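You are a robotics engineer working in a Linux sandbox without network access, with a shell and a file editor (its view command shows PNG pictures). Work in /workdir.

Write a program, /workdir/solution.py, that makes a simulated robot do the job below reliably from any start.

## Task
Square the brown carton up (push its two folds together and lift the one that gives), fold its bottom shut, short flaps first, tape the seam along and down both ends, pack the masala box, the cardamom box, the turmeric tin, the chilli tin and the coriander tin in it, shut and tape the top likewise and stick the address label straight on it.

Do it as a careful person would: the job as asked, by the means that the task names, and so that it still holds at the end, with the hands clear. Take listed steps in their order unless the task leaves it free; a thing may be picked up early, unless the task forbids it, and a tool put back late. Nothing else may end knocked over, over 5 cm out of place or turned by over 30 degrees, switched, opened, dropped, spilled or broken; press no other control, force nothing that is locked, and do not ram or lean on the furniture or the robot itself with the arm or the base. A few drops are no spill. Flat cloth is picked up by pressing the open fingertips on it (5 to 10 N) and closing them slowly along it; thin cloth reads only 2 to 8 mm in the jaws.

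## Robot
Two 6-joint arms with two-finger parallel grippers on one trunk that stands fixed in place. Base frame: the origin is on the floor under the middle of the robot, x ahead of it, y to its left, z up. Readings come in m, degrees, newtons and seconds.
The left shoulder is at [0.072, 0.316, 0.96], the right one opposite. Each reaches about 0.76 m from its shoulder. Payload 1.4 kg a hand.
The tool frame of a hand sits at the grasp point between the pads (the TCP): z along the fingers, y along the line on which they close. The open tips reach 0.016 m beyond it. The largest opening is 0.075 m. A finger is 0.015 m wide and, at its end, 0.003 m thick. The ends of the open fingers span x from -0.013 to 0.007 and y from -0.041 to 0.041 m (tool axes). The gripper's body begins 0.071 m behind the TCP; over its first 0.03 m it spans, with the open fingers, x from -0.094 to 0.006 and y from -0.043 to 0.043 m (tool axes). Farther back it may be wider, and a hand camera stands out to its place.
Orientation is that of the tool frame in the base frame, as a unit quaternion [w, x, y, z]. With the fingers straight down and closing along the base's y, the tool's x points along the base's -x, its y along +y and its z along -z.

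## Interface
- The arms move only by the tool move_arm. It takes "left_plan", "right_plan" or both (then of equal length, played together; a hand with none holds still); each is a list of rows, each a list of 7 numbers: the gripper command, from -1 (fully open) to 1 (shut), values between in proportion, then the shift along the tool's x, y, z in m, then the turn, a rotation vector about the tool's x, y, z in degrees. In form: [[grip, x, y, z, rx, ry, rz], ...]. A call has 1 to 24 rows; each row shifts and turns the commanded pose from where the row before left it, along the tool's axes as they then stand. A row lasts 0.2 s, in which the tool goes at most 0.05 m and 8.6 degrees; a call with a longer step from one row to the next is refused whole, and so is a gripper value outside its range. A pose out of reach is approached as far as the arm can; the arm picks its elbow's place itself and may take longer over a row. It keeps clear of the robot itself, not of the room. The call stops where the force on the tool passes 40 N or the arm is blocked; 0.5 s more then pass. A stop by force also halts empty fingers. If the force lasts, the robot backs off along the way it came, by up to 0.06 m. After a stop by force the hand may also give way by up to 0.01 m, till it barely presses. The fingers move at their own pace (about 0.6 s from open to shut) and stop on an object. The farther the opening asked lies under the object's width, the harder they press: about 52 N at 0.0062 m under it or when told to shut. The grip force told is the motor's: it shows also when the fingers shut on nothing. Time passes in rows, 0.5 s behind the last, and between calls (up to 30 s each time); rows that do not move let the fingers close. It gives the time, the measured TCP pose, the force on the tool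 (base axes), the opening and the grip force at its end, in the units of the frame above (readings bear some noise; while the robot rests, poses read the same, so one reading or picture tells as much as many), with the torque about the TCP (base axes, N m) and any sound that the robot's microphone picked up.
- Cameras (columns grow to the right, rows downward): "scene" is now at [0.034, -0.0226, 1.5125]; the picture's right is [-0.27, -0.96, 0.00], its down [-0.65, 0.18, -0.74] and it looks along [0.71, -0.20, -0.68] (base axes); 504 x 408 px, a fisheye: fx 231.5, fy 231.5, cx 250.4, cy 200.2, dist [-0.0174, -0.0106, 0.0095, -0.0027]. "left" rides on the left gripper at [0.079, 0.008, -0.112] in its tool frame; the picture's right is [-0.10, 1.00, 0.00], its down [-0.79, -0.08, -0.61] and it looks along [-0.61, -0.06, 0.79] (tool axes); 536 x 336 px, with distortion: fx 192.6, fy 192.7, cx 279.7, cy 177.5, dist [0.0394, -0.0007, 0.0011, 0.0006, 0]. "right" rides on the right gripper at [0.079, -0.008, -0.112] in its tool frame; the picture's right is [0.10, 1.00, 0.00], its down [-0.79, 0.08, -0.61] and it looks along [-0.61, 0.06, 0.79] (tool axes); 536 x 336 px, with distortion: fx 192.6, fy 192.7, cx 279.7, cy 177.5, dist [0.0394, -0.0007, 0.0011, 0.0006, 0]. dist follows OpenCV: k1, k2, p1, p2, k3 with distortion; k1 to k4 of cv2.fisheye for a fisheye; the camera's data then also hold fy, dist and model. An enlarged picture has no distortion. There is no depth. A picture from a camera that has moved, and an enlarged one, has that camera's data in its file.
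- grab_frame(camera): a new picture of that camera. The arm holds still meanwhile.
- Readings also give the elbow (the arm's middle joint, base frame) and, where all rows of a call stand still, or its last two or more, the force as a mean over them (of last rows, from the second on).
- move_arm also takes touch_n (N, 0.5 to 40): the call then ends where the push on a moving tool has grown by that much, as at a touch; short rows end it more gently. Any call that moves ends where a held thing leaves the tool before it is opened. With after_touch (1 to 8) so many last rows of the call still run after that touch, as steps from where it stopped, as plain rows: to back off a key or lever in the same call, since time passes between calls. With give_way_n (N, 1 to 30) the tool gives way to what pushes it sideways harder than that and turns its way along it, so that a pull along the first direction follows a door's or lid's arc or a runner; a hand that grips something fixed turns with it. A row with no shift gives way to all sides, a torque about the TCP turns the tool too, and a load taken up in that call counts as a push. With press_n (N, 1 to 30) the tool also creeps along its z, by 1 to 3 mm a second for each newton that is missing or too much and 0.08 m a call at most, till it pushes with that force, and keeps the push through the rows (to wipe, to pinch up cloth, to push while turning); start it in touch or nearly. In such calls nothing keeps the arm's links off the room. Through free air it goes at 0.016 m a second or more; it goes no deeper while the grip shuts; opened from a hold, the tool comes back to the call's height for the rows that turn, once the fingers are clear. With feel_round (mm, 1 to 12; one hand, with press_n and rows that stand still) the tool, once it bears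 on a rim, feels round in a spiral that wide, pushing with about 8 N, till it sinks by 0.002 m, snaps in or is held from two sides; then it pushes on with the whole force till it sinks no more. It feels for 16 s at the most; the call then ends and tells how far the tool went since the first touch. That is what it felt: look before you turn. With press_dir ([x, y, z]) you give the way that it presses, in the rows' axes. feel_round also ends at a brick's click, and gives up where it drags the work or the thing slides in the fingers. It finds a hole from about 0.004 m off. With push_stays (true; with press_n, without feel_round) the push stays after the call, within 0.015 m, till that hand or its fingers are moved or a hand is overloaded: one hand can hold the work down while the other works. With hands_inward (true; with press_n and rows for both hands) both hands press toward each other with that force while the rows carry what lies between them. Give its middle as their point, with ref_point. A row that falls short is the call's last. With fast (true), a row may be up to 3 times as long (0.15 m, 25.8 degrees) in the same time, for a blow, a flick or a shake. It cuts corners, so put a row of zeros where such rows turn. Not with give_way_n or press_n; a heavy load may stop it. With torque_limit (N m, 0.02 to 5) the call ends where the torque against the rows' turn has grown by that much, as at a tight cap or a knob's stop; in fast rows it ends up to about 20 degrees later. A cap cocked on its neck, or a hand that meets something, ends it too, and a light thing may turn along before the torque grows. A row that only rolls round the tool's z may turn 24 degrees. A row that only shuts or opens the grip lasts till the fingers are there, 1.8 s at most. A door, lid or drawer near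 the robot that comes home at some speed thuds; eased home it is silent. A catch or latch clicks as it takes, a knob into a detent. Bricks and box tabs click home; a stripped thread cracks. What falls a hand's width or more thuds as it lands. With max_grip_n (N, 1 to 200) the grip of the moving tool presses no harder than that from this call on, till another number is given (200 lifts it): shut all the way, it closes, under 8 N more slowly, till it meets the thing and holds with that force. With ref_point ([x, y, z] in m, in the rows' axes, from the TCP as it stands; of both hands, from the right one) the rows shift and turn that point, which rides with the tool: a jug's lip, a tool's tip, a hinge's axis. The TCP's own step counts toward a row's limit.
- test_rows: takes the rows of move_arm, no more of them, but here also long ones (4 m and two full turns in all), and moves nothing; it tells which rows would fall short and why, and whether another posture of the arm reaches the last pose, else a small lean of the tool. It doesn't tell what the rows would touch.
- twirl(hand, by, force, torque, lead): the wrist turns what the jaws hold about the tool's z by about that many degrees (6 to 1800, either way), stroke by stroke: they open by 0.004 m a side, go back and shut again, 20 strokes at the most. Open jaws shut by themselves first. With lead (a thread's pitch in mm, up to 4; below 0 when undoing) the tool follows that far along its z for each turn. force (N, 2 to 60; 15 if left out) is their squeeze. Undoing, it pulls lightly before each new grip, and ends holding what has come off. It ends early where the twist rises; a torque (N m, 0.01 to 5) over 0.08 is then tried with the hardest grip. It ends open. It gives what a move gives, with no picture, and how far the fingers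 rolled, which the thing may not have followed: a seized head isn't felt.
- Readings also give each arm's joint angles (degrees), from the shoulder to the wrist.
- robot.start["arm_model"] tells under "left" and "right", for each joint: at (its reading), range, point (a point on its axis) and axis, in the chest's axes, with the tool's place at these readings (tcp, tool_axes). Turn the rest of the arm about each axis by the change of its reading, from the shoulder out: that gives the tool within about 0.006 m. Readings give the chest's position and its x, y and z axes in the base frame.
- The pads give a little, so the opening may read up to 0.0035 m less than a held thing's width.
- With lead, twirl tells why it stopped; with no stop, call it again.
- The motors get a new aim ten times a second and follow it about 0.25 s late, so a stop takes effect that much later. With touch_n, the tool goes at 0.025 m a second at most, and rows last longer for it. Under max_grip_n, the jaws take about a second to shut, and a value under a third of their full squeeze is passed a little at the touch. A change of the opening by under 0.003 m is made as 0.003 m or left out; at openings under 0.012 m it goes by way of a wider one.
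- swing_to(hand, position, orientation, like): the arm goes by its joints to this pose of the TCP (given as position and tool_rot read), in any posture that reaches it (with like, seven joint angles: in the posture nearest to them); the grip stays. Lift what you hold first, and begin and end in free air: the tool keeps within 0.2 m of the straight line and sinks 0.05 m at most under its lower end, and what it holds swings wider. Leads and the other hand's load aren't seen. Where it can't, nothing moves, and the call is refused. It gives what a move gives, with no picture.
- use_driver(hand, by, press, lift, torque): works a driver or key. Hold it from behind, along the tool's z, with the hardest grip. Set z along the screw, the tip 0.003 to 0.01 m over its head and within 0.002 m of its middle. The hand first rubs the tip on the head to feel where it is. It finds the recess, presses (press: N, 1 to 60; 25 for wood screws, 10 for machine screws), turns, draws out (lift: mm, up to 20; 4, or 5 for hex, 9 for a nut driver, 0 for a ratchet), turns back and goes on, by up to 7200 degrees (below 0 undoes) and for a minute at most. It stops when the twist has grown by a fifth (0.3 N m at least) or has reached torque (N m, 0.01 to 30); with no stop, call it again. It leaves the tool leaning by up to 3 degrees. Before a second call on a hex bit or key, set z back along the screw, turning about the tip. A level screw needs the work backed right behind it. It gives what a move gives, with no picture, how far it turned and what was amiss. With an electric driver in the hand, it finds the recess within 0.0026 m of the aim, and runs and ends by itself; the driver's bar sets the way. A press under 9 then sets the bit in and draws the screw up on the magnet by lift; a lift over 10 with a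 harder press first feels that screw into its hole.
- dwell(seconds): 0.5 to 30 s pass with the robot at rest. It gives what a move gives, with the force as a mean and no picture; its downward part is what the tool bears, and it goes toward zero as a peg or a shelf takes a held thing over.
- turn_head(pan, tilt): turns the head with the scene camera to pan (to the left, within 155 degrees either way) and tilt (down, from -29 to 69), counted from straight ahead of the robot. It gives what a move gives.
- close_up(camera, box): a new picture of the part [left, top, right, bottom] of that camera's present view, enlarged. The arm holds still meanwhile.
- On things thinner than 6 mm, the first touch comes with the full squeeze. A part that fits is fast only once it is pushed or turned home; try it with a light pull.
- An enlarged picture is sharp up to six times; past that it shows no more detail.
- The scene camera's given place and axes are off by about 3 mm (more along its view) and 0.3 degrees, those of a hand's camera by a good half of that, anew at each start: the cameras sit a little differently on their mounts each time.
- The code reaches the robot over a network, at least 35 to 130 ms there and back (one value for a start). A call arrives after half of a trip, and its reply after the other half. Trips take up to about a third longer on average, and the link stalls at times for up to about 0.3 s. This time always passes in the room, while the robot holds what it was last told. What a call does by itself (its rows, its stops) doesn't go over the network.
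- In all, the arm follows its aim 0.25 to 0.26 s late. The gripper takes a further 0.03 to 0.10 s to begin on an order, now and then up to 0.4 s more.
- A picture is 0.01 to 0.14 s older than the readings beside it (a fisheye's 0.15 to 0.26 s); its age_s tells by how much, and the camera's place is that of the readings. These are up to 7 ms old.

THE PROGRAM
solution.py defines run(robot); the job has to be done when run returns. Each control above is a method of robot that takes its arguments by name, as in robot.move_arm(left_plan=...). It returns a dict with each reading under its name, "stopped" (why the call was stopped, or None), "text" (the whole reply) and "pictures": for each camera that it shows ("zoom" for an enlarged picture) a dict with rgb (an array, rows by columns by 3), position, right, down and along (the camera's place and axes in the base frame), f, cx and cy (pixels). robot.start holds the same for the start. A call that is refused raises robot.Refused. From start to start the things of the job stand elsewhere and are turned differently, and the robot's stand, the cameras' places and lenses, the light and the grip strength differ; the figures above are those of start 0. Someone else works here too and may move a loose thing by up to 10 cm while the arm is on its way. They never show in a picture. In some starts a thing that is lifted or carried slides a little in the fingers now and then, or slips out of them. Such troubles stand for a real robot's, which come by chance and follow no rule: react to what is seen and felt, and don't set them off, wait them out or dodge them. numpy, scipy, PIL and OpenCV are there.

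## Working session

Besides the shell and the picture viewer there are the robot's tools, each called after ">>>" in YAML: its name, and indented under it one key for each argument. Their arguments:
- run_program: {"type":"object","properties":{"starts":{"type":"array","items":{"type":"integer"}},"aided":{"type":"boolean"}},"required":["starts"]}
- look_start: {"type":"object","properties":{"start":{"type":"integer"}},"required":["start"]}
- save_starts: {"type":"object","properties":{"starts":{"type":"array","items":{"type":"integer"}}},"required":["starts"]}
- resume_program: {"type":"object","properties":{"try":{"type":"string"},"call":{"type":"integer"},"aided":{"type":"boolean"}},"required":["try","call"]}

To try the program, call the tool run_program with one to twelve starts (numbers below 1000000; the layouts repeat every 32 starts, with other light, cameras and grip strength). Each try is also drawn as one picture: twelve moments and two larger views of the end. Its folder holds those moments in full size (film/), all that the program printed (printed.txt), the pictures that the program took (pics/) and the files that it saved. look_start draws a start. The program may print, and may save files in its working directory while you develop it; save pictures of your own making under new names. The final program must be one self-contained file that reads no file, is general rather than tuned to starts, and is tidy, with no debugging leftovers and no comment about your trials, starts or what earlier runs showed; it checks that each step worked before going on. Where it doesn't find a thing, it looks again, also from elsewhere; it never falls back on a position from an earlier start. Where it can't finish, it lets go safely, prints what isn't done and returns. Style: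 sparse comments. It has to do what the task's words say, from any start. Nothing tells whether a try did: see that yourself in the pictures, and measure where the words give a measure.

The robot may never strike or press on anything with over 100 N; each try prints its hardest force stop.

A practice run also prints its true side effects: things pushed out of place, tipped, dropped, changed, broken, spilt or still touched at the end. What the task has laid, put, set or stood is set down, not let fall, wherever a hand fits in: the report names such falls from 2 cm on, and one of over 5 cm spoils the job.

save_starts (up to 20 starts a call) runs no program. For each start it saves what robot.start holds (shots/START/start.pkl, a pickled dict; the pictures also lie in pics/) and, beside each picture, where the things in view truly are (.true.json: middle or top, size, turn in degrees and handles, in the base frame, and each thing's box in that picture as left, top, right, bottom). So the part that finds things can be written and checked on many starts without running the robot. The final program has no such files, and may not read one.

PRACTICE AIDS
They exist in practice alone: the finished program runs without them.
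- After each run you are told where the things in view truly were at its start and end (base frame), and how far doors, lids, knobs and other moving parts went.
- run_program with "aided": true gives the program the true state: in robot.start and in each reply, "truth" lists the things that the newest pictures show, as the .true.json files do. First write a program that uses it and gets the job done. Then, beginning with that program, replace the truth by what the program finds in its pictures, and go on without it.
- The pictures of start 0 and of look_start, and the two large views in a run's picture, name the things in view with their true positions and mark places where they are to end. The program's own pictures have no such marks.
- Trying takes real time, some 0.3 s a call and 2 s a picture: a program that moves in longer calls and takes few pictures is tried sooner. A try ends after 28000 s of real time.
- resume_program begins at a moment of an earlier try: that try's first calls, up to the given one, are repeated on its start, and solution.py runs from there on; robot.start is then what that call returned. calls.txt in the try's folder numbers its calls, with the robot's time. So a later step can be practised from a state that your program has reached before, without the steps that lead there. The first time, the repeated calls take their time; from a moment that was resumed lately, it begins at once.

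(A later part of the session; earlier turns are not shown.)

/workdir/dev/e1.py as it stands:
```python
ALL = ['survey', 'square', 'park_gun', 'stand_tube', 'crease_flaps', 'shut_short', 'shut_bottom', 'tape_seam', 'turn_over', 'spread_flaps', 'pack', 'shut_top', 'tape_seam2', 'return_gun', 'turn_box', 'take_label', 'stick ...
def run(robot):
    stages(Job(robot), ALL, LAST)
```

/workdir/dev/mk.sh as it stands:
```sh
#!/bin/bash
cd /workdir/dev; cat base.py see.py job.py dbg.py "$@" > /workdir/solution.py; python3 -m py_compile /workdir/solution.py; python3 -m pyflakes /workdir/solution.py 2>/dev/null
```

```bash
cd /workdir/dev && ls; cat upto; echo ----; cat mkfinal.sh; echo ----; cat main.py; wc -l base.py see.py job.py main.py
```

```text
base.py
cardmove.py
cards.pkl
dbg.py
e1.py
e10.py
e2.py
e3.py
e4.py
e5.py
e6.py
e7.py
e8.py
e9.py
ed.py
fake.py
job.py
lay.py
main.py
mk.sh
mkfinal.sh
off.py
offjob.py
offsee.py
old
see.py
t24.py
t25.py
t26.py
t27.py
t28.py
t29.py
t30.py
t31.py
t32.py
t33.py
t34.py
t35.py
t36.py
t37.py
t38.py
t39.py
t40.py
t41.py
t42.py
t43.py
t44.py
t45.py
t46.py
t47.py
t48.py
t49.py
t50.py
t51.py
t52.py
t53.py
t54.py
t55.py
t56.py
t57.py
t58.py
t59.py
t60.py
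t61.py
t62.py
t63.py
t64.py
t65.py
t66.py
t67.py
t70.py
t71.py
t72.py
t73.py
t74.py
t75.py
t76.py
t77.py
t80.py
t81.py
t82.py
t83.py
t84.py
t85.py
t86.py
t87.py
t88.py
t89.py
t90.py
t91.py
t92.py
t93.py
tapes.py
upto
#!/bin/bash
# usage: upto STAGE [tags to look at]
cd /workdir/dev; echo "LAST = '$1'; PEEK = '$2'.split()" > /tmp/last.py; ./mk.sh e1.py /tmp/last.py
----
#!/bin/bash
cd /workdir/dev; cat base.py see.py job.py main.py | grep -v '#D$' > ${1:-/workdir/solution.py}; python3 -m py_compile ${1:-/workdir/solution.py}; python3 -m pyflakes ${1:-/workdir/solution.py} 2>/dev/null; wc ${1:-/workdir/solution.py}
----


def run(robot):
    job = Job(robot)
    steps = [('square the carton up', (job.survey, job.square, job.park_gun, job.stand_tube)),
             ('fold its bottom shut', (job.crease_flaps, job.shut_short, job.shut_bottom)),
             ('tape the bottom', (job.tape_seam,)),
             ('pack the goods', (job.turn_over, job.spread_flaps, job.pack)),
             ('fold the top shut', (job.shut_top,)),
             ('tape the top', (job.tape_seam,)),
             ('put the tape gun back', (job.return_gun,)),
             ('stick the label on', (job.turn_box, job.take_label, job.stick_label))]
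    while steps:
        try:
            for part in steps[0][1]:
                part()
        except Exception as trouble:
            print(f'Stopped: {trouble}. Not done: {", ".join(name for name, _ in steps)}.')
            return job.give_up()
        steps.pop(0)
    print('The carton is packed, taped and labelled.')
   437 base.py
   486 see.py
  1717 job.py
    21 main.py
  2661 total
```

```bash
cd /workdir/dev && ./upto stick_label && cat mk.sh && cat e1.py && ls /workdir/runs | tail -20; df -h /workdir | tail -1
```

```text
/dev/vda        252G  5.2G   76G   7% /
```

>>> run_program:
  starts: [134,135,136,137,139,140,141,149,152,158,162,220]
  aided: true

```text
start 134: the program ran to its end; ended at 1507 s after 723 calls; force stops 0; side effects: none; picture: runs/140_start134/film.png
truly, at the start (base frame, m): brown carton middle [0.405, -0.033, 0.742], turned -95.0 degrees; masala box middle [0.421, 0.157, 0.758], turned -46.0 degrees; brown carton inside top [0.36, -0.029, 0.818], turned -95.0 degrees; cardamom box middle [0.546, 0.301, 0.758], turned 69.0 degrees; turmeric tin middle [0.3, 0.215, 0.76], turned 57.0 degrees; chilli tin middle [0.431, 0.343, 0.76], turned -167.0 degrees; coriander tin middle [0.564, 0.181, 0.76], turned -154.0 degrees; address label middle [0.433, -0.562, 0.815], turned -62.0 degrees; brown carton back bottom flap middle [0.302, -0.174, 0.751], turned to 0.0 degrees (shut 90.0, open 0.0); brown carton back wall middle [0.391, -0.183, 0.751], turned to 178.0 degrees (shut 90.0, open 0.0); brown carton front bottom flap middle [0.316, -0.025, 0.742], turned to 0.0 degrees (shut 90.0, open 0.0); brown carton left bottom flap middle [0.324, 0.01, 0.748], turned to 0.0 degrees (shut 90.0, open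 0.0); brown carton left wall middle [0.408, 0.002, 0.748], turned to 2.0 degrees (shut 90.0, open 0.0); brown carton back top flap middle [0.479, -0.191, 0.751], turned to 0.0 degrees (shut 90.0, open 0.0); brown carton front top flap middle [0.493, -0.042, 0.742], turned to 0.0 degrees (shut 90.0, open 0.0); brown carton left top flap middle [0.493, -0.006, 0.748], turned to 0.0 degrees (shut 90.0, open 0.0)
truly, at the end (base frame, m): brown carton middle [0.402, 0.077, 0.792], turned 30.0 degrees; coriander tin middle [0.423, 0.001, 0.766], turned 156.0 degrees; address label middle [0.459, -0.008, 0.845], turned -60.0 degrees
truly, parts that move: brown carton back bottom flap turns from 90 (shut) to 0 (open) degrees: 0 at the start, -30.4 to 90.5 on the way, 90 at the end; brown carton back wall turns from 90 (shut) to 0 (open) degrees: 178 at the start, 45 to 178 on the way, 92.4 at the end; brown carton front bottom flap turns from 90 (shut) to 0 (open) degrees: 0 at the start, -3.9 to 90.5 on the way, 90 at the end; brown carton left bottom flap turns from 90 (shut) to 0 (open) degrees: 0 at the start, -0.2 to 172 on the way, 89.7 at the end; brown carton left wall turns from 90 (shut) to 0 (open) degrees: 2 at the start, 2 to 135 on the way, 87.6 at the end; brown carton back top flap turns from 90 (shut) to 0 (open) degrees: 0 at the start, -76.9 to 90.3 on the way, 90.3 at the end; brown carton front top flap turns from 90 (shut) to 0 (open) degrees: 0 at the start, -69.8 to 90.3 on the way, 90.3 at the end; brown carton left top flap turns from 90 (shut) to 0 (open) degrees: 0 at the start, -76.1 to 120.1 on the way, 89.9 at the end

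start 135: the program ran to its end; ended at 1505 s after 754 calls; force stops 1, the hardest at 41 N; side effects: none; picture: runs/140_start135/film.png
truly, at the start (base frame, m): brown carton middle [0.415, 0.075, 0.742], turned -90.0 degrees; masala box middle [0.546, 0.409, 0.758], turned -145.0 degrees; brown carton inside top [0.37, 0.075, 0.818], turned -90.0 degrees; cardamom box middle [0.598, 0.136, 0.758], turned -42.0 degrees; turmeric tin middle [0.441, 0.463, 0.76], turned 123.0 degrees; chilli tin middle [0.305, 0.339, 0.76], turned 51.0 degrees; coriander tin middle [0.448, 0.237, 0.76], turned -94.0 degrees; address label middle [0.405, -0.43, 0.815], turned -90.0 degrees; brown carton back bottom flap middle [0.326, -0.075, 0.751], turned to 0.0 degrees (shut 90.0, open 0.0); brown carton back wall middle [0.415, -0.075, 0.751], turned to 178.0 degrees (shut 90.0, open 0.0); brown carton front bottom flap middle [0.326, 0.075, 0.742], turned to 0.0 degrees (shut 90.0, open 0.0); brown carton left bottom flap middle [0.33, 0.11, 0.748], turned to 0.0 degrees (shut 90.0, open 0.0); brown carton left wall middle [0.415, 0.11, 0.748], turned to 2.0 degrees (shut 90.0, open 0.0); brown carton back top flap middle [0.504, -0.075, 0.751], turned to 0.0 degrees (shut 90.0, open 0.0); brown carton front top flap middle [0.504, 0.075, 0.742], turned to 0.0 degrees (shut 90.0, open 0.0); red tape gun middle [0.439, -0.281, 0.769], turned 2.0 degrees
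truly, at the end (base frame, m): brown carton middle [0.401, 0.055, 0.792], turned 34.0 degrees; coriander tin middle [0.426, -0.018, 0.766], turned -53.0 degrees; address label middle [0.462, -0.022, 0.845], turned -57.0 degrees
truly, parts that move: brown carton back bottom flap turns from 90 (shut) to 0 (open) degrees: 0 at the start, -19.9 to 90.5 on the way, 90 at the end; brown carton back wall turns from 90 (shut) to 0 (open) degrees: 178 at the start, 45 to 178 on the way, 92.6 at the end; brown carton front bottom flap turns from 90 (shut) to 0 (open) degrees: 0 at the start, -4.4 to 90.5 on the way, 90 at the end; brown carton left bottom flap turns from 90 (shut) to 0 (open) degrees: 0 at the start, 0 to 172 on the way, 89.7 at the end; brown carton left wall turns from 90 (shut) to 0 (open) degrees: 2 at the start, 2 to 135 on the way, 87.4 at the end; brown carton back top flap turns from 90 (shut) to 0 (open) degrees: 0 at the start, -81 to 90.3 on the way, 90.3 at the end; brown carton front top flap turns from 90 (shut) to 0 (open) degrees: 0 at the start, -72.8 to 90.3 on the way, 90.3 at the end; brown carton left top flap turns from 90 (shut) to 0 (open) degrees: 0 at the start, -78 to 115.5 on the way, 90 at the end

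start 136: the program ran to its end; ended at 1100 s after 512 calls; force stops 0; side effects: chilli tin was dropped, not set down; chilli tin was let fall 18 cm into its place; picture: runs/140_start136/film.png
truly, at the start (base frame, m): brown carton middle [0.387, 0.043, 0.742], turned -80.0 degrees; masala box middle [0.401, 0.398, 0.758], turned -156.0 degrees; brown carton inside top [0.343, 0.035, 0.818], turned -80.0 degrees; cardamom box middle [0.584, 0.302, 0.758], turned 114.0 degrees; turmeric tin middle [0.489, 0.234, 0.76], turned -144.0 degrees; chilli tin middle [0.385, 0.303, 0.76], turned -52.0 degrees; coriander tin middle [0.598, 0.011, 0.76], turned -5.0 degrees; address label middle [0.361, -0.486, 0.815], turned -98.0 degrees; label feeder middle [0.386, -0.49, 0.777], turned -98.0 degrees; red tape gun middle [0.438, -0.331, 0.769], turned 2.0 degrees; brown carton right bottom flap middle [0.335, -0.154, 0.744], turned to -0.0 degrees (shut 90.0, open 0.0); brown carton back bottom flap middle [0.325, -0.12, 0.751], turned to 0.0 degrees (shut 90.0, open 0.0); brown carton right wall middle [0.419, -0.14, 0.744], turned to 2.0 degrees (shut 90.0, open 0.0); brown carton back wall middle [0.413, -0.105, 0.751], turned to 178.0 degrees (shut 90.0, open 0.0); brown carton back top flap middle [0.5, -0.089, 0.751], turned to 0.0 degrees (shut 90.0, open 0.0)
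truly, at the end (base frame, m): brown carton middle [0.475, 0.055, 0.792], turned -35.0 degrees; masala box middle [0.466, -0.06, 0.765], turned 151.0 degrees; brown carton inside top [0.431, -0.008, 0.748], turned -35.0 degrees; cardamom box middle [0.499, -0.004, 0.765], turned 150.0 degrees; turmeric tin middle [0.351, 0.013, 0.768], turned -168.0 degrees; chilli tin middle [0.305, 0.341, 0.761], turned -103.0 degrees; coriander tin middle [0.333, 0.557, 0.76], turned 69.0 degrees; address label middle [0.361, -0.486, 0.815], turned -98.0 degrees; label feeder middle [0.386, -0.49, 0.777], turned -98.0 degrees
truly, parts that move: brown carton right bottom flap turns from 90 (shut) to 0 (open) degrees: -0 at the start, -0.2 to 172 on the way, 90 at the end; brown carton back bottom flap turns from 90 (shut) to 0 (open) degrees: 0 at the start, -27.1 to 90.4 on the way, 90.3 at the end; brown carton right wall turns from 90 (shut) to 0 (open) degrees: 2 at the start, 2 to 100 on the way, 87.4 at the end; brown carton back wall turns from 90 (shut) to 0 (open) degrees: 178 at the start, 45 to 178 on the way, 92.6 at the end; brown carton back top flap turns from 90 (shut) to 0 (open) degrees: 0 at the start, -81.5 to 1.6 on the way, -41.2 at the end; brown carton left bottom flap turns from 90 (shut) to 0 (open) degrees: 0 at the start, -0.7 to 172 on the way, 90 at the end; brown carton front bottom flap turns from 90 (shut) to 0 (open) degrees: 0 at the start, -4 to 90.5 on the way, 90.3 at the end; brown carton left wall turns from 90 (shut) to 0 (open) degrees: 2 at the start, 2 to 135 on the way, 87.4 at the end
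FAILED pack one of the goods is not to be seen

start 137: the program ran to its end; ended at 1461 s after 731 calls; force stops 0; side effects: none; picture: runs/140_start137/film.png
truly, at the start (base frame, m): brown carton middle [0.349, 0.067, 0.742], turned -60.0 degrees; masala box middle [0.557, 0.134, 0.758], turned -92.0 degrees; brown carton inside top [0.31, 0.045, 0.818], turned -60.0 degrees; cardamom box middle [0.511, 0.26, 0.758], turned 78.0 degrees; turmeric tin middle [0.226, 0.338, 0.76], turned 32.0 degrees; chilli tin middle [0.391, 0.3, 0.76], turned 45.0 degrees; coriander tin middle [0.252, 0.466, 0.76], turned -110.0 degrees; brown carton front bottom flap middle [0.272, 0.023, 0.742], turned to 0.0 degrees (shut 90.0, open 0.0); brown carton left bottom flap middle [0.258, 0.056, 0.748], turned to 0.0 degrees (shut 90.0, open 0.0); brown carton back bottom flap middle [0.345, -0.107, 0.751], turned to 0.0 degrees (shut 90.0, open 0.0); brown carton left wall middle [0.332, 0.098, 0.748], turned to 2.0 degrees (shut 90.0, open 0.0); brown carton back wall middle [0.423, -0.063, 0.751], turned to 178.0 degrees (shut 90.0, open 0.0); brown carton left top flap middle [0.405, 0.14, 0.748], turned to 0.0 degrees (shut 90.0, open 0.0); brown carton front top flap middle [0.426, 0.111, 0.742], turned to 0.0 degrees (shut 90.0, open 0.0); brown carton back top flap middle [0.5, -0.019, 0.751], turned to 0.0 degrees (shut 90.0, open 0.0); red tape gun middle [0.388, -0.281, 0.769], turned 2.0 degrees
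truly, at the end (base frame, m): brown carton middle [0.408, 0.083, 0.792], turned 32.0 degrees; coriander tin middle [0.429, 0.007, 0.767], turned -137.0 degrees; address label middle [0.463, -0.006, 0.845], turned -60.0 degrees; label feeder middle [0.351, -0.472, 0.777], turned -81.0 degrees
truly, parts that move: brown carton front bottom flap turns from 90 (shut) to 0 (open) degrees: 0 at the start, -4.3 to 90.4 on the way, 90 at the end; brown carton left bottom flap turns from 90 (shut) to 0 (open) degrees: 0 at the start, -0.6 to 172 on the way, 89.7 at the end; brown carton back bottom flap turns from 90 (shut) to 0 (open) degrees: 0 at the start, -29.4 to 90.5 on the way, 90 at the end; brown carton left wall turns from 90 (shut) to 0 (open) degrees: 2 at the start, 2 to 135 on the way, 87.4 at the end; brown carton back wall turns from 90 (shut) to 0 (open) degrees: 178 at the start, 45 to 178 on the way, 92.6 at the end; brown carton left top flap turns from 90 (shut) to 0 (open) degrees: 0 at the start, -69.1 to 114.9 on the way, 90 at the end; brown carton front top flap turns from 90 (shut) to 0 (open) degrees: 0 at the start, -80.5 to 90.3 on the way, 90.3 at the end; brown carton back top flap turns from 90 (shut) to 0 (open) degrees: 0 at the start, -81.8 to 90.3 on the way, 90.3 at the end

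start 139: the program ran to its end; ended at 1447 s after 720 calls; force stops 0; side effects: none; picture: runs/140_start139/film.png
truly, at the start (base frame, m): brown carton middle [0.432, 0.021, 0.742], turned -87.0 degrees; masala box middle [0.469, 0.297, 0.758], turned 10.0 degrees; brown carton inside top [0.387, 0.019, 0.818], turned -87.0 degrees; cardamom box middle [0.601, 0.085, 0.758], turned 123.0 degrees; turmeric tin middle [0.305, 0.284, 0.76], turned 89.0 degrees; chilli tin middle [0.316, 0.401, 0.76], turned -156.0 degrees; coriander tin middle [0.417, 0.202, 0.76], turned -26.0 degrees; address label middle [0.452, -0.529, 0.815], turned -67.0 degrees; brown carton back bottom flap middle [0.35, -0.133, 0.751], turned to 0.0 degrees (shut 90.0, open 0.0); brown carton front bottom flap middle [0.343, 0.017, 0.742], turned to 0.0 degrees (shut 90.0, open 0.0); brown carton left bottom flap middle [0.345, 0.052, 0.748], turned to 0.0 degrees (shut 90.0, open 0.0); brown carton back wall middle [0.439, -0.128, 0.751], turned to 178.0 degrees (shut 90.0, open 0.0); brown carton left wall middle [0.43, 0.056, 0.748], turned to 2.0 degrees (shut 90.0, open 0.0); brown carton back top flap middle [0.528, -0.124, 0.751], turned to 0.0 degrees (shut 90.0, open 0.0); brown carton front top flap middle [0.52, 0.026, 0.742], turned to 0.0 degrees (shut 90.0, open 0.0); brown carton left top flap middle [0.515, 0.061, 0.748], turned to 0.0 degrees (shut 90.0, open 0.0)
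truly, at the end (base frame, m): brown carton middle [0.393, 0.065, 0.792], turned 34.0 degrees; coriander tin middle [0.419, -0.008, 0.766], turned 22.0 degrees; address label middle [0.444, -0.017, 0.845], turned -55.0 degrees
truly, parts that move: brown carton back bottom flap turns from 90 (shut) to 0 (open) degrees: 0 at the start, -29.6 to 90.5 on the way, 90 at the end; brown carton front bottom flap turns from 90 (shut) to 0 (open) degrees: 0 at the start, -4 to 90.5 on the way, 90 at the end; brown carton left bottom flap turns from 90 (shut) to 0 (open) degrees: 0 at the start, 0 to 172 on the way, 89.7 at the end; brown carton back wall turns from 90 (shut) to 0 (open) degrees: 178 at the start, 45 to 178 on the way, 92.6 at the end; brown carton left wall turns from 90 (shut) to 0 (open) degrees: 2 at the start, 2 to 135 on the way, 87.4 at the end; brown carton back top flap turns from 90 (shut) to 0 (open) degrees: 0 at the start, -82.3 to 90.3 on the way, 90.3 at the end; brown carton front top flap turns from 90 (shut) to 0 (open) degrees: 0 at the start, -72.9 to 90.3 on the way, 90.3 at the end; brown carton left top flap turns from 90 (shut) to 0 (open) degrees: 0 at the start, -78.9 to 115 on the way, 90 at the end

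start 140: the program ran to its end; ended at 1468 s after 720 calls; force stops 0; side effects: none; picture: runs/140_start140/film.png
truly, at the start (base frame, m): brown carton middle [0.444, 0.093, 0.742], turned -81.0 degrees; masala box middle [0.468, 0.417, 0.758], turned -133.0 degrees; brown carton inside top [0.4, 0.087, 0.818], turned -81.0 degrees; cardamom box middle [0.628, 0.282, 0.758], turned -38.0 degrees; turmeric tin middle [0.497, 0.304, 0.76], turned -124.0 degrees; chilli tin middle [0.66, 0.133, 0.76], turned -6.0 degrees; coriander tin middle [0.347, 0.267, 0.76], turned 177.0 degrees; address label middle [0.538, -0.506, 0.815], turned -126.0 degrees; brown carton back bottom flap middle [0.379, -0.068, 0.751], turned to 0.0 degrees (shut 90.0, open 0.0); brown carton front bottom flap middle [0.356, 0.08, 0.742], turned to 0.0 degrees (shut 90.0, open 0.0); brown carton left bottom flap middle [0.355, 0.115, 0.748], turned to 0.0 degrees (shut 90.0, open 0.0); brown carton back wall middle [0.466, -0.055, 0.751], turned to 178.0 degrees (shut 90.0, open 0.0); brown carton left wall middle [0.439, 0.128, 0.748], turned to 2.0 degrees (shut 90.0, open 0.0); brown carton back top flap middle [0.554, -0.042, 0.751], turned to 0.0 degrees (shut 90.0, open 0.0); brown carton front top flap middle [0.532, 0.106, 0.742], turned to 0.0 degrees (shut 90.0, open 0.0); brown carton left top flap middle [0.523, 0.141, 0.748], turned to 0.0 degrees (shut 90.0, open 0.0)
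truly, at the end (base frame, m): brown carton middle [0.396, 0.081, 0.792], turned 26.0 degrees; coriander tin middle [0.41, -0.001, 0.767], turned -139.0 degrees; address label middle [0.445, -0.012, 0.845], turned -65.0 degrees
truly, parts that move: brown carton back bottom flap turns from 90 (shut) to 0 (open) degrees: 0 at the start, -29 to 90.5 on the way, 90 at the end; brown carton front bottom flap turns from 90 (shut) to 0 (open) degrees: 0 at the start, -3.9 to 90.5 on the way, 90 at the end; brown carton left bottom flap turns from 90 (shut) to 0 (open) degrees: 0 at the start, -0.2 to 172 on the way, 89.7 at the end; brown carton back wall turns from 90 (shut) to 0 (open) degrees: 178 at the start, 45 to 178 on the way, 92.6 at the end; brown carton left wall turns from 90 (shut) to 0 (open) degrees: 2 at the start, 2 to 135 on the way, 87.4 at the end; brown carton back top flap turns from 90 (shut) to 0 (open) degrees: 0 at the start, -82.2 to 90.3 on the way, 90.3 at the end; brown carton front top flap turns from 90 (shut) to 0 (open) degrees: 0 at the start, -76.1 to 90.3 on the way, 90.3 at the end; brown carton left top flap turns from 90 (shut) to 0 (open) degrees: 0 at the start, -71.7 to 119.2 on the way, 90 at the end

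start 141: the program ran to its end; ended at 1130 s after 522 calls; force stops 0; side effects: none; picture: runs/140_start141/film.png
truly, at the start (base frame, m): masala box middle [0.437, 0.509, 0.758], turned 112.0 degrees; brown carton inside top [0.47, 0.125, 0.818], turned -90.0 degrees; cardamom box middle [0.701, 0.23, 0.758], turned 124.0 degrees; turmeric tin middle [0.415, 0.367, 0.76], turned -147.0 degrees; chilli tin middle [0.555, 0.395, 0.76], turned -81.0 degrees; coriander tin middle [0.689, 0.036, 0.76], turned -8.0 degrees; address label middle [0.505, -0.38, 0.815], turned -90.0 degrees; brown carton left bottom flap middle [0.43, 0.16, 0.748], turned to 0.0 degrees (shut 90.0, open 0.0); label feeder middle [0.531, -0.38, 0.777], turned -90.0 degrees; brown carton front bottom flap middle [0.426, 0.125, 0.742], turned to 0.0 degrees (shut 90.0, open 0.0); brown carton left wall middle [0.515, 0.16, 0.748], turned to 2.0 degrees (shut 90.0, open 0.0); red tape gun middle [0.538, -0.231, 0.769], turned 2.0 degrees; brown carton back bottom flap middle [0.426, -0.025, 0.751], turned to 0.0 degrees (shut 90.0, open 0.0); brown carton left top flap middle [0.6, 0.16, 0.748], turned to 0.0 degrees (shut 90.0, open 0.0); brown carton right bottom flap middle [0.43, -0.06, 0.744], turned to -0.0 degrees (shut 90.0, open 0.0); brown carton back wall middle [0.515, -0.025, 0.751], turned to 178.0 degrees (shut 90.0, open 0.0)
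truly, at the end (base frame, m): brown carton middle [0.47, 0.091, 0.792], turned -31.0 degrees; masala box middle [0.437, 0.509, 0.758], turned 112.0 degrees; brown carton inside top [0.431, 0.025, 0.748], turned -31.0 degrees; cardamom box middle [0.553, 0.503, 0.758], turned -142.0 degrees; turmeric tin middle [0.376, 0.611, 0.76], turned -113.0 degrees; chilli tin middle [0.555, 0.395, 0.76], turned -81.0 degrees; coriander tin middle [0.383, 0.464, 0.76], turned 42.0 degrees; address label middle [0.505, -0.38, 0.815], turned -90.0 degrees
truly, parts that move: brown carton left bottom flap turns from 90 (shut) to 0 (open) degrees: 0 at the start, 0 to 172 on the way, 94.5 at the end; brown carton front bottom flap turns from 90 (shut) to 0 (open) degrees: 0 at the start, -4.7 to 90.5 on the way, 90.4 at the end; brown carton left wall turns from 90 (shut) to 0 (open) degrees: 2 at the start, 2 to 103.2 on the way, 87.4 at the end; brown carton back bottom flap turns from 90 (shut) to 0 (open) degrees: 0 at the start, -23.4 to 90.5 on the way, 90.3 at the end; brown carton left top flap turns from 90 (shut) to 0 (open) degrees: 0 at the start, -74.3 to 0.1 on the way, -36.5 at the end; brown carton right bottom flap turns from 90 (shut) to 0 (open) degrees: -0 at the start, -0.5 to 172 on the way, 92.1 at the end; brown carton back wall turns from 90 (shut) to 0 (open) degrees: 178 at the start, 45 to 178 on the way, 92.6 at the end; brown carton front top flap turns from 90 (shut) to 0 (open) degrees: 0 at the start, -73.5 to 2.5 on the way, -37 at the end
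FAILED pack the masala box is not in the carton

start 149: the program ran to its end; ended at 1653 s after 780 calls; force stops 0; side effects: none; picture: runs/140_start149/film.png
truly, at the start (base frame, m): brown carton middle [0.375, 0.081, 0.742], turned -13.0 degrees; masala box middle [0.499, 0.587, 0.758], turned 155.0 degrees; brown carton inside top [0.365, 0.038, 0.818], turned -13.0 degrees; cardamom box middle [0.338, 0.391, 0.758], turned 91.0 degrees; turmeric tin middle [0.5, 0.338, 0.76], turned -35.0 degrees; chilli tin middle [0.597, 0.399, 0.76], turned -106.0 degrees; coriander tin middle [0.247, 0.606, 0.76], turned -8.0 degrees; address label middle [0.324, -0.372, 0.815], turned -89.0 degrees; brown carton left bottom flap middle [0.321, 0.006, 0.748], turned to 0.0 degrees (shut 90.0, open 0.0); brown carton left wall middle [0.34, 0.089, 0.748], turned to 2.0 degrees (shut 90.0, open 0.0); brown carton front bottom flap middle [0.355, -0.006, 0.742], turned to 0.0 degrees (shut 90.0, open 0.0); brown carton left top flap middle [0.359, 0.172, 0.748], turned to 0.0 degrees (shut 90.0, open 0.0); brown carton front top flap middle [0.395, 0.168, 0.742], turned to 0.0 degrees (shut 90.0, open 0.0); brown carton back bottom flap middle [0.501, -0.039, 0.751], turned to 0.0 degrees (shut 90.0, open 0.0); brown carton back wall middle [0.521, 0.047, 0.751], turned to 178.0 degrees (shut 90.0, open 0.0); red tape gun middle [0.389, -0.181, 0.769], turned 2.0 degrees
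truly, at the end (base frame, m): brown carton middle [0.396, 0.05, 0.792], turned 31.0 degrees; coriander tin middle [0.414, -0.03, 0.767], turned -40.0 degrees; address label middle [0.441, -0.036, 0.845], turned -60.0 degrees; label feeder middle [0.35, -0.372, 0.777], turned -89.0 degrees
truly, parts that move: brown carton left bottom flap turns from 90 (shut) to 0 (open) degrees: 0 at the start, 0 to 172 on the way, 89.7 at the end; brown carton left wall turns from 90 (shut) to 0 (open) degrees: 2 at the start, 2 to 104.2 on the way, 87.5 at the end; brown carton front bottom flap turns from 90 (shut) to 0 (open) degrees: 0 at the start, -4.8 to 90.5 on the way, 90 at the end; brown carton left top flap turns from 90 (shut) to 0 (open) degrees: 0 at the start, -78.4 to 118.2 on the way, 90 at the end; brown carton front top flap turns from 90 (shut) to 0 (open) degrees: 0 at the start, -78.3 to 90.3 on the way, 90.3 at the end; brown carton back bottom flap turns from 90 (shut) to 0 (open) degrees: 0 at the start, -32.8 to 90.5 on the way, 90 at the end; brown carton back wall turns from 90 (shut) to 0 (open) degrees: 178 at the start, 45 to 178 on the way, 92.5 at the end; brown carton back top flap turns from 90 (shut) to 0 (open) degrees: 0 at the start, -77.7 to 90.3 on the way, 90.3 at the end

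start 152: the program ran to its end; ended at 1432 s after 703 calls; force stops 0; side effects: none; picture: runs/140_start152/film.png
truly, at the start (base frame, m): brown carton middle [0.409, 0.13, 0.742], turned -104.0 degrees; masala box middle [0.337, 0.451, 0.758], turned 41.0 degrees; brown carton inside top [0.366, 0.141, 0.818], turned -104.0 degrees; cardamom box middle [0.614, 0.327, 0.758], turned -95.0 degrees; turmeric tin middle [0.431, 0.306, 0.76], turned -154.0 degrees; chilli tin middle [0.251, 0.238, 0.76], turned -153.0 degrees; coriander tin middle [0.609, 0.196, 0.76], turned 167.0 degrees; address label middle [0.269, -0.523, 0.815], turned -61.0 degrees; brown carton back bottom flap middle [0.287, 0.006, 0.751], turned to 0.0 degrees (shut 90.0, open 0.0); brown carton left bottom flap middle [0.335, 0.184, 0.748], turned to 0.0 degrees (shut 90.0, open 0.0); brown carton back wall middle [0.373, -0.016, 0.751], turned to 178.0 degrees (shut 90.0, open 0.0); brown carton left wall middle [0.418, 0.164, 0.748], turned to 2.0 degrees (shut 90.0, open 0.0); brown carton front bottom flap middle [0.323, 0.151, 0.742], turned to 0.0 degrees (shut 90.0, open 0.0); brown carton back top flap middle [0.459, -0.037, 0.751], turned to 0.0 degrees (shut 90.0, open 0.0); brown carton left top flap middle [0.5, 0.143, 0.748], turned to 0.0 degrees (shut 90.0, open 0.0); brown carton front top flap middle [0.495, 0.108, 0.742], turned to 0.0 degrees (shut 90.0, open 0.0)
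truly, at the end (base frame, m): brown carton middle [0.409, 0.07, 0.792], turned 32.0 degrees; coriander tin middle [0.436, 0.0, 0.766], turned -153.0 degrees; address label middle [0.456, -0.015, 0.845], turned -57.0 degrees; label feeder middle [0.291, -0.51, 0.777], turned -61.0 degrees
truly, parts that move: brown carton back bottom flap turns from 90 (shut) to 0 (open) degrees: 0 at the start, -30.7 to 90.5 on the way, 90 at the end; brown carton left bottom flap turns from 90 (shut) to 0 (open) degrees: 0 at the start, 0 to 172 on the way, 89.7 at the end; brown carton back wall turns from 90 (shut) to 0 (open) degrees: 178 at the start, 45 to 178 on the way, 92.6 at the end; brown carton left wall turns from 90 (shut) to 0 (open) degrees: 2 at the start, 2 to 135 on the way, 87.4 at the end; brown carton front bottom flap turns from 90 (shut) to 0 (open) degrees: 0 at the start, -3.9 to 90.5 on the way, 90 at the end; brown carton back top flap turns from 90 (shut) to 0 (open) degrees: 0 at the start, -76.5 to 90.3 on the way, 90.3 at the end; brown carton left top flap turns from 90 (shut) to 0 (open) degrees: 0 at the start, -78 to 116 on the way, 90 at the end; brown carton front top flap turns from 90 (shut) to 0 (open) degrees: 0 at the start, -76.5 to 90.3 on the way, 90.3 at the end

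start 158: the program ran to its end; ended at 1561 s after 770 calls; force stops 0; side effects: none; picture: runs/140_start158/film.png
truly, at the start (base frame, m): brown carton middle [0.389, 0.026, 0.742], turned -97.0 degrees; masala box middle [0.334, 0.298, 0.758], turned 66.0 degrees; brown carton inside top [0.345, 0.032, 0.818], turned -97.0 degrees; cardamom box middle [0.471, 0.217, 0.758], turned -150.0 degrees; turmeric tin middle [0.208, 0.276, 0.76], turned 87.0 degrees; chilli tin middle [0.461, 0.321, 0.76], turned -12.0 degrees; coriander tin middle [0.597, 0.047, 0.76], turned 166.0 degrees; address label middle [0.24, -0.48, 0.815], turned -97.0 degrees; label feeder middle [0.265, -0.483, 0.777], turned -97.0 degrees; red tape gun middle [0.388, -0.331, 0.769], turned 2.0 degrees; brown carton left bottom flap middle [0.309, 0.072, 0.748], turned to 0.0 degrees (shut 90.0, open 0.0); brown carton left wall middle [0.393, 0.061, 0.748], turned to 2.0 degrees (shut 90.0, open 0.0); brown carton front bottom flap middle [0.301, 0.037, 0.742], turned to 0.0 degrees (shut 90.0, open 0.0); brown carton left top flap middle [0.478, 0.05, 0.748], turned to 0.0 degrees (shut 90.0, open 0.0); brown carton right bottom flap middle [0.281, -0.147, 0.744], turned to -0.0 degrees (shut 90.0, open 0.0); brown carton right wall middle [0.365, -0.158, 0.744], turned to 2.0 degrees (shut 90.0, open 0.0)
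truly, at the end (base frame, m): brown carton middle [0.395, 0.062, 0.792], turned 32.0 degrees; coriander tin middle [0.418, -0.018, 0.767], turned -138.0 degrees; address label middle [0.448, -0.027, 0.845], turned -60.0 degrees; label feeder middle [0.265, -0.483, 0.777], turned -97.0 degrees
truly, parts that move: brown carton left bottom flap turns from 90 (shut) to 0 (open) degrees: 0 at the start, 0 to 172 on the way, 89.7 at the end; brown carton left wall turns from 90 (shut) to 0 (open) degrees: 2 at the start, 2 to 135 on the way, 87.5 at the end; brown carton front bottom flap turns from 90 (shut) to 0 (open) degrees: 0 at the start, -3.4 to 90.5 on the way, 90 at the end; brown carton left top flap turns from 90 (shut) to 0 (open) degrees: 0 at the start, -77.8 to 116.6 on the way, 90 at the end; brown carton right bottom flap turns from 90 (shut) to 0 (open) degrees: -0 at the start, -0.1 to 172 on the way, 89.9 at the end; brown carton right wall turns from 90 (shut) to 0 (open) degrees: 2 at the start, 2 to 102 on the way, 87.5 at the end; brown carton back bottom flap turns from 90 (shut) to 0 (open) degrees: 0 at the start, -16.9 to 90.5 on the way, 90 at the end; brown carton back wall turns from 90 (shut) to 0 (open) degrees: 178 at the start, 45 to 178 on the way, 92.5 at the end

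start 162: the program ran to its end; ended at 1827 s after 848 calls; force stops 0; side effects: none; picture: runs/140_start162/film.png
truly, at the start (base frame, m): masala box middle [0.378, 0.426, 0.758], turned -6.0 degrees; brown carton inside top [0.456, 0.168, 0.818], turned -120.0 degrees; cardamom box middle [0.659, 0.379, 0.758], turned -106.0 degrees; turmeric tin middle [0.619, 0.585, 0.76], turned 94.0 degrees; chilli tin middle [0.512, 0.554, 0.76], turned -97.0 degrees; coriander tin middle [0.548, 0.383, 0.76], turned 50.0 degrees; address label middle [0.397, -0.371, 0.815], turned -89.0 degrees; label feeder middle [0.423, -0.37, 0.777], turned -89.0 degrees; red tape gun middle [0.488, -0.181, 0.769], turned 2.0 degrees; brown carton right top flap middle [0.477, -0.057, 0.744], turned to -0.0 degrees (shut 90.0, open 0.0); brown carton right wall middle [0.403, -0.016, 0.744], turned to 2.0 degrees (shut 90.0, open 0.0); brown carton back top flap middle [0.498, -0.029, 0.751], turned to 0.0 degrees (shut 90.0, open 0.0); brown carton right bottom flap middle [0.33, 0.027, 0.744], turned to -0.0 degrees (shut 90.0, open 0.0); brown carton back wall middle [0.421, 0.015, 0.751], turned to 178.0 degrees (shut 90.0, open 0.0)
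truly, at the end (base frame, m): brown carton middle [0.402, 0.074, 0.792], turned 33.0 degrees; coriander tin middle [0.426, 0.002, 0.766], turned -1.0 degrees; address label middle [0.46, -0.01, 0.845], turned -58.0 degrees
truly, parts that move: brown carton right top flap turns from 90 (shut) to 0 (open) degrees: -0 at the start, -79.4 to 120 on the way, 89.9 at the end; brown carton right wall turns from 90 (shut) to 0 (open) degrees: 2 at the start, 2 to 135 on the way, 87.5 at the end; brown carton back top flap turns from 90 (shut) to 0 (open) degrees: 0 at the start, -81.2 to 90.3 on the way, 90.2 at the end; brown carton right bottom flap turns from 90 (shut) to 0 (open) degrees: -0 at the start, -0 to 172 on the way, 89.8 at the end; brown carton back wall turns from 90 (shut) to 0 (open) degrees: 178 at the start, 45 to 178 on the way, 92.5 at the end; brown carton back bottom flap turns from 90 (shut) to 0 (open) degrees: 0 at the start, -27.6 to 90.5 on the way, 90 at the end; brown carton front bottom flap turns from 90 (shut) to 0 (open) degrees: 0 at the start, -4.3 to 90.5 on the way, 90 at the end; brown carton left bottom flap turns from 90 (shut) to 0 (open) degrees: 0 at the start, 0 to 172 on the way, 89.7 at the end

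start 220: the program ran to its end; ended at 1475 s after 712 calls; force stops 0; side effects: none; picture: runs/140_start220/film.png
truly, at the start (base frame, m): brown carton middle [0.415, 0.075, 0.742], turned -90.0 degrees; masala box middle [0.49, 0.444, 0.758], turned -144.0 degrees; brown carton inside top [0.37, 0.075, 0.818], turned -90.0 degrees; cardamom box middle [0.553, 0.277, 0.758], turned 27.0 degrees; turmeric tin middle [0.27, 0.364, 0.76], turned -55.0 degrees; chilli tin middle [0.374, 0.37, 0.76], turned 18.0 degrees; coriander tin middle [0.624, 0.187, 0.76], turned -115.0 degrees; address label middle [0.405, -0.43, 0.815], turned -90.0 degrees; brown carton back bottom flap middle [0.326, -0.075, 0.751], turned to 0.0 degrees (shut 90.0, open 0.0); brown carton back wall middle [0.415, -0.075, 0.751], turned to 178.0 degrees (shut 90.0, open 0.0); brown carton front bottom flap middle [0.326, 0.075, 0.742], turned to 0.0 degrees (shut 90.0, open 0.0); brown carton left bottom flap middle [0.33, 0.11, 0.748], turned to 0.0 degrees (shut 90.0, open 0.0); brown carton left wall middle [0.415, 0.11, 0.748], turned to 2.0 degrees (shut 90.0, open 0.0); brown carton back top flap middle [0.504, -0.075, 0.751], turned to 0.0 degrees (shut 90.0, open 0.0); brown carton front top flap middle [0.504, 0.075, 0.742], turned to 0.0 degrees (shut 90.0, open 0.0); brown carton left top flap middle [0.5, 0.11, 0.748], turned to 0.0 degrees (shut 90.0, open 0.0)
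truly, at the end (base frame, m): brown carton middle [0.409, 0.075, 0.792], turned 25.0 degrees; coriander tin middle [0.418, -0.008, 0.767], turned -78.0 degrees; address label middle [0.453, -0.02, 0.845], turned -66.0 degrees
truly, parts that move: brown carton back bottom flap turns from 90 (shut) to 0 (open) degrees: 0 at the start, -27.3 to 90.5 on the way, 90 at the end; brown carton back wall turns from 90 (shut) to 0 (open) degrees: 178 at the start, 45 to 178 on the way, 92.5 at the end; brown carton front bottom flap turns from 90 (shut) to 0 (open) degrees: 0 at the start, -3.7 to 90.5 on the way, 90 at the end; brown carton left bottom flap turns from 90 (shut) to 0 (open) degrees: 0 at the start, -0.1 to 172 on the way, 89.7 at the end; brown carton left wall turns from 90 (shut) to 0 (open) degrees: 2 at the start, 2 to 103.6 on the way, 87.5 at the end; brown carton back top flap turns from 90 (shut) to 0 (open) degrees: 0 at the start, -77.3 to 90.3 on the way, 90.2 at the end; brown carton front top flap turns from 90 (shut) to 0 (open) degrees: 0 at the start, -73.4 to 90.3 on the way, 90.2 at the end; brown carton left top flap turns from 90 (shut) to 0 (open) degrees: 0 at the start, -47.9 to 117 on the way, 89.9 at the end
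```

```bash
cd /workdir; cat sm2; ./sm2 140
```

```text
#!/bin/bash
# troubles only, each with the mark before it
/workdir/sm $1 | python3 -c "
import sys,re
for l in sys.stdin:
    l=l.strip()
    if l.startswith('#'): print(l,end=' '); continue
    out=[]; last=''
    for k in l.split(';'):
        k=k.strip()
        if k.startswith('='): last=k
        elif k and 'POSTURE on end' not in k and not ('TIGHT' in k and ('pack_one' in k or 'steer_box' in k)):
            if last: out.append(last); last=''
            out.append(k)
    print('; '.join(out+[last]))
"
## 140_start134 =shut_bottom@258; UPSET lay_tape 3 (right hand): the held thing left the tool; AGAIN the seam is not taped; =spread_flaps@402; [t=887.2] left hand out of reach, : row 4 (row 4: the arm would meet the robot's body; short by 0.012 m and 0.0 degrees); UPSET pack_one left hand out of reach,; AGAIN the masala box is not in the carton; [t=900.5] left hand out of reach, : row 4 (row 4: the arm would meet the robot's body; short by 0.014 m and 0.0 degrees); UPSET pack_one left hand out of reach,; AGAIN the masala box is not in the carton; =stick_label@723
## 140_start135 [t=181.3] STOP 3 (left hand): force at 41 N; UPSET overbend 3 (left hand): force at 41 N; UPSET the chilli tin has been moved; =spread_flaps@415; UPSET pack_one the chilli tin was missed; AGAIN the chilli tin is not in the carton; =pack@529; AGAIN moved; =stick_label@754
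## 140_start136 UPSET 5 (left hand): the held thing left the tool; UPSET the turmeric tin has been moved; =shut_bottom@281; [t=763.4] right hand out of reach, : row 1 (row 1: the arm can't take that pose from this posture; short by 0.0 m and 3.0 de; UPSET lay_tape right hand out of reach,; =spread_flaps@429; [t=1072.5] heard: thud; UPSET pack_one 12 (left hand): the held thing left the tool; AGAIN the chilli tin is not in the carton; FAILED pack one of the goods is not to be seen; 
## 140_start137 UPSET the chilli tin has been moved; =stick_label@731
## 140_start139 =pack@507; AGAIN moved; =stick_label@720
## 140_start140 =spread_flaps@396; UPSET pack_one the coriander tin has been moved; AGAIN the coriander tin is not in the carton; =stick_label@720
## 140_start141 =shut_bottom@274; AGAIN the seam is not taped; =spread_flaps@486; UPSET pack_one the masala box has been moved; AGAIN the masala box is not in the carton; UPSET pack_one the masala box has been moved; AGAIN the masala box is not in the carton; UPSET pack_one the masala box has been moved; AGAIN the masala box is not in the carton; UPSET pack_one the masala box has been moved; AGAIN the masala box is not in the carton; UPSET pack_one the masala box has been moved; AGAIN the masala box is not in the carton; FAILED pack the masala box is not in the carton; 
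## 140_start149 =turn_over@381; fetch 649,-120,919 -95 -119 4 0; UPSET fetch_box the flap was missed; fetch 643,-61,919 -95 -119 9 0; fetch 313,-10,919 -112 -119 0 0; =shut_top@609; UPSET lay_tape 3 (right hand): the held thing left the tool; AGAIN the seam is not taped; =return_gun@714; [t=1555.2] right hand out of reach, : row 4 (row 4: the arm can't take that pose from this posture; short by 0.03 m and 6.0; =stick_label@780
## 140_start152 =stick_label@703
## 140_start158 UPSET 2 (left hand): the held thing left the tool; [t=121.4] left hand out of reach, : row 2 (row 2: the arm would meet the robot's body; short by 0.009 m and 0.0 degrees); UPSET left hand out of reach,; [t=140.2] left hand out of reach, : row 2 (row 2: the arm would meet the robot's body; short by 0.003 m and 0.0 degrees); UPSET left hand out of reach,; [t=156.7] left hand out of reach, : row 1 (row 1: the arm would meet the robot's body; short by 0.01 m and 0.0 degrees); UPSET left hand out of reach,; =shut_bottom@308; [t=802.1] right hand out of reach, : row 1 (row 1: the arm can't take that pose from this posture; short by 0.0 m and 3.0 de; UPSET lay_tape right hand out of reach,; =turn_over@406; fetch 670,-114,919 -91 -119 10 0; fetch 307,-6,919 -104 -119 0 0; =shut_top@609; [t=1393.3] right hand out of reach, : row 1 (row 1: the arm can't take that pose from this posture; short by 0.0 m and 3.0 d; UPSET lay_tape right hand out of reach,; =stick_label@770
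## 140_start162 =tape_seam@338; POSTURE upside down; =turn_over@386; fetch 671,-125,919 -106 -119 17 0; fetch 312,-12,919 -110 -119 0 0; =spread_flaps@448; UPSET pack_one 6 (left hand): the held thing left the tool; AGAIN the coriander tin is not in the carton; =tape_seam2@752; UPSET move_gun 1 (right hand): the held thing left the tool; AGAIN the tape gun is not in its place; =stick_label@848
## 140_start220 UPSET 1 (left hand): the held thing left the tool; =stick_label@712
```

```bash
cd /workdir/dev; grep -n "^class \|    def " job.py | awk -F'def ' '{printf "%s ", $0}' | sed 's/    def //g; s/(self[^)]*)[^ ]*//g' | fold -w 200
```

```text
3:class Failed(Exception): 11:class Box: 14:__init__ 19:at 22:local 25:block 50:class Bench(Body): 53:__init__ 58:rooms 66:rest 72:get_clear 81:set_down_here 89:back_off 107:persist 120:attempt 129:un
til 137:without_arms 143:look 151:glance 159:peer 166:on_table 170:note_card 174:card_in 178:survey 201:calibrate 219:search 230:note 233:see_goods 236:    find(pic): 247:note_gun 251:see_gun 252:    
find(pic): 261:see_feeder 267:see_flat 277:class Handler(Bench): 280:best_pose 292:grasp 306:any_grasp 309:pick 329:put 337:lay 344:set_aside 367:clear 384:class Squarer(Handler): 387:flat_goal 396:fl
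at_zones 402:slide_flat 413:        tip(a, s): 416:        press(a, s, h=0.0, force=0.0, draw=0.0): 429:see_tube 436:backstop 442:lift_fold 448:    push(force, inward, up, lean, onto=0.0): 452:    arc
(angle, force): 473:overbend 478:    hook(angle, h=0.0, back=0.0, push=(0, 0, 0)): 500:square 553:class Gunner(Squarer): 556:gun_room 563:parking 575:take_gun 589:take_fallen_gun 599:lift_gun 612:in_h
and 615:hold_gun 618:gun_slid 628:on_gun 631:lay_gun 643:leave_gun 652:let_tip 660:ease 666:can_hold 677:set_gun_tilted 690:overturn_gun 701:draw_gun 706:    press(s, h=0.0, force=0.0): 719:right_gun 
726:flip_gun 730:    lay(): 749:move_gun 764:free_place 769:gun_at 774:bring_gun 778:park_gun 795:class Folder(Gunner): 798:see_box 808:restore 816:on_box 819:box_at 822:note_box 827:stands 829:    fi
nd(pic): 844:take_flap 856:stand_up 858:    room(pitch): 869:set_down 881:raise_tube 888:stand_tube 898:fetch_box 900:    flaps(box, shear): 905:    lean(edge, yaw): 919:shear_back 925:    holds(pose,
 back=0.0, gap=0.0): 945:true_tube 955:crease 960:    hold(angle, back=0.0, gap=0.0): 984:creased 993:crease_flaps 999:flap_pose 1018:bar_pose 1023:reach_flaps 1032:sweep 1036:rise 1039:fold_short 104
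8:press_home 1057:press_long 1067:nip 1071:    straddle(h, gap=0.075, off=0.026): 1093:fold_long 1100:tuck_short 1112:shut_short 1121:shut_bottom 1129:into_reach 1132:shut_top 1138:raise_long 1147:fol
d_long_over 1174:pinch_way 1181:steer_box 1189:    out(arm, s): 1192:    tip(arm, s, off=0.0): 1197:    pinch(s, off=0.0, force=0.0): 1209:place_box 1219:make_room 1225:clamp 1233:roll_over 1240:    r
olled(angle): 1261:note_upended 1264:stand_upright 1270:posture 1284:turn_over 1294:bend_out 1303:spread_long 1310:spread_short 1322:spread_flaps 1333:class Taper(Folder): 1336:gun_pose 1342:roll 1349
:hover 1353:sight_roller 1374:check_grip 1378:pin 1390:unpin 1393:is_shut 1399:hold_shut 1412:start_tape 1431:land_roller 1442:press_on 1448:end_tape 1471:card_room 1474:has_room_to_tape 1478:place_to
_tape 1482:lay_tape 1501:taped 1509:tape_seam 1517:class Packer(Taper): 1518:free_slot 1532:sight_held 1540:pack_one 1564:packed 1571:pack 1590:class Job(Packer): 1591:return_gun 1594:turn_box 1597:la
bel_end 1600:pinch_worth 1608:pinch_label 1625:peel_label 1644:take_label 1647:label_hold 1650:aim_label 1670:dab 1675:press_label 1683:lay_label 1697:see_label 1707:stick_label 1714:give_up 
```

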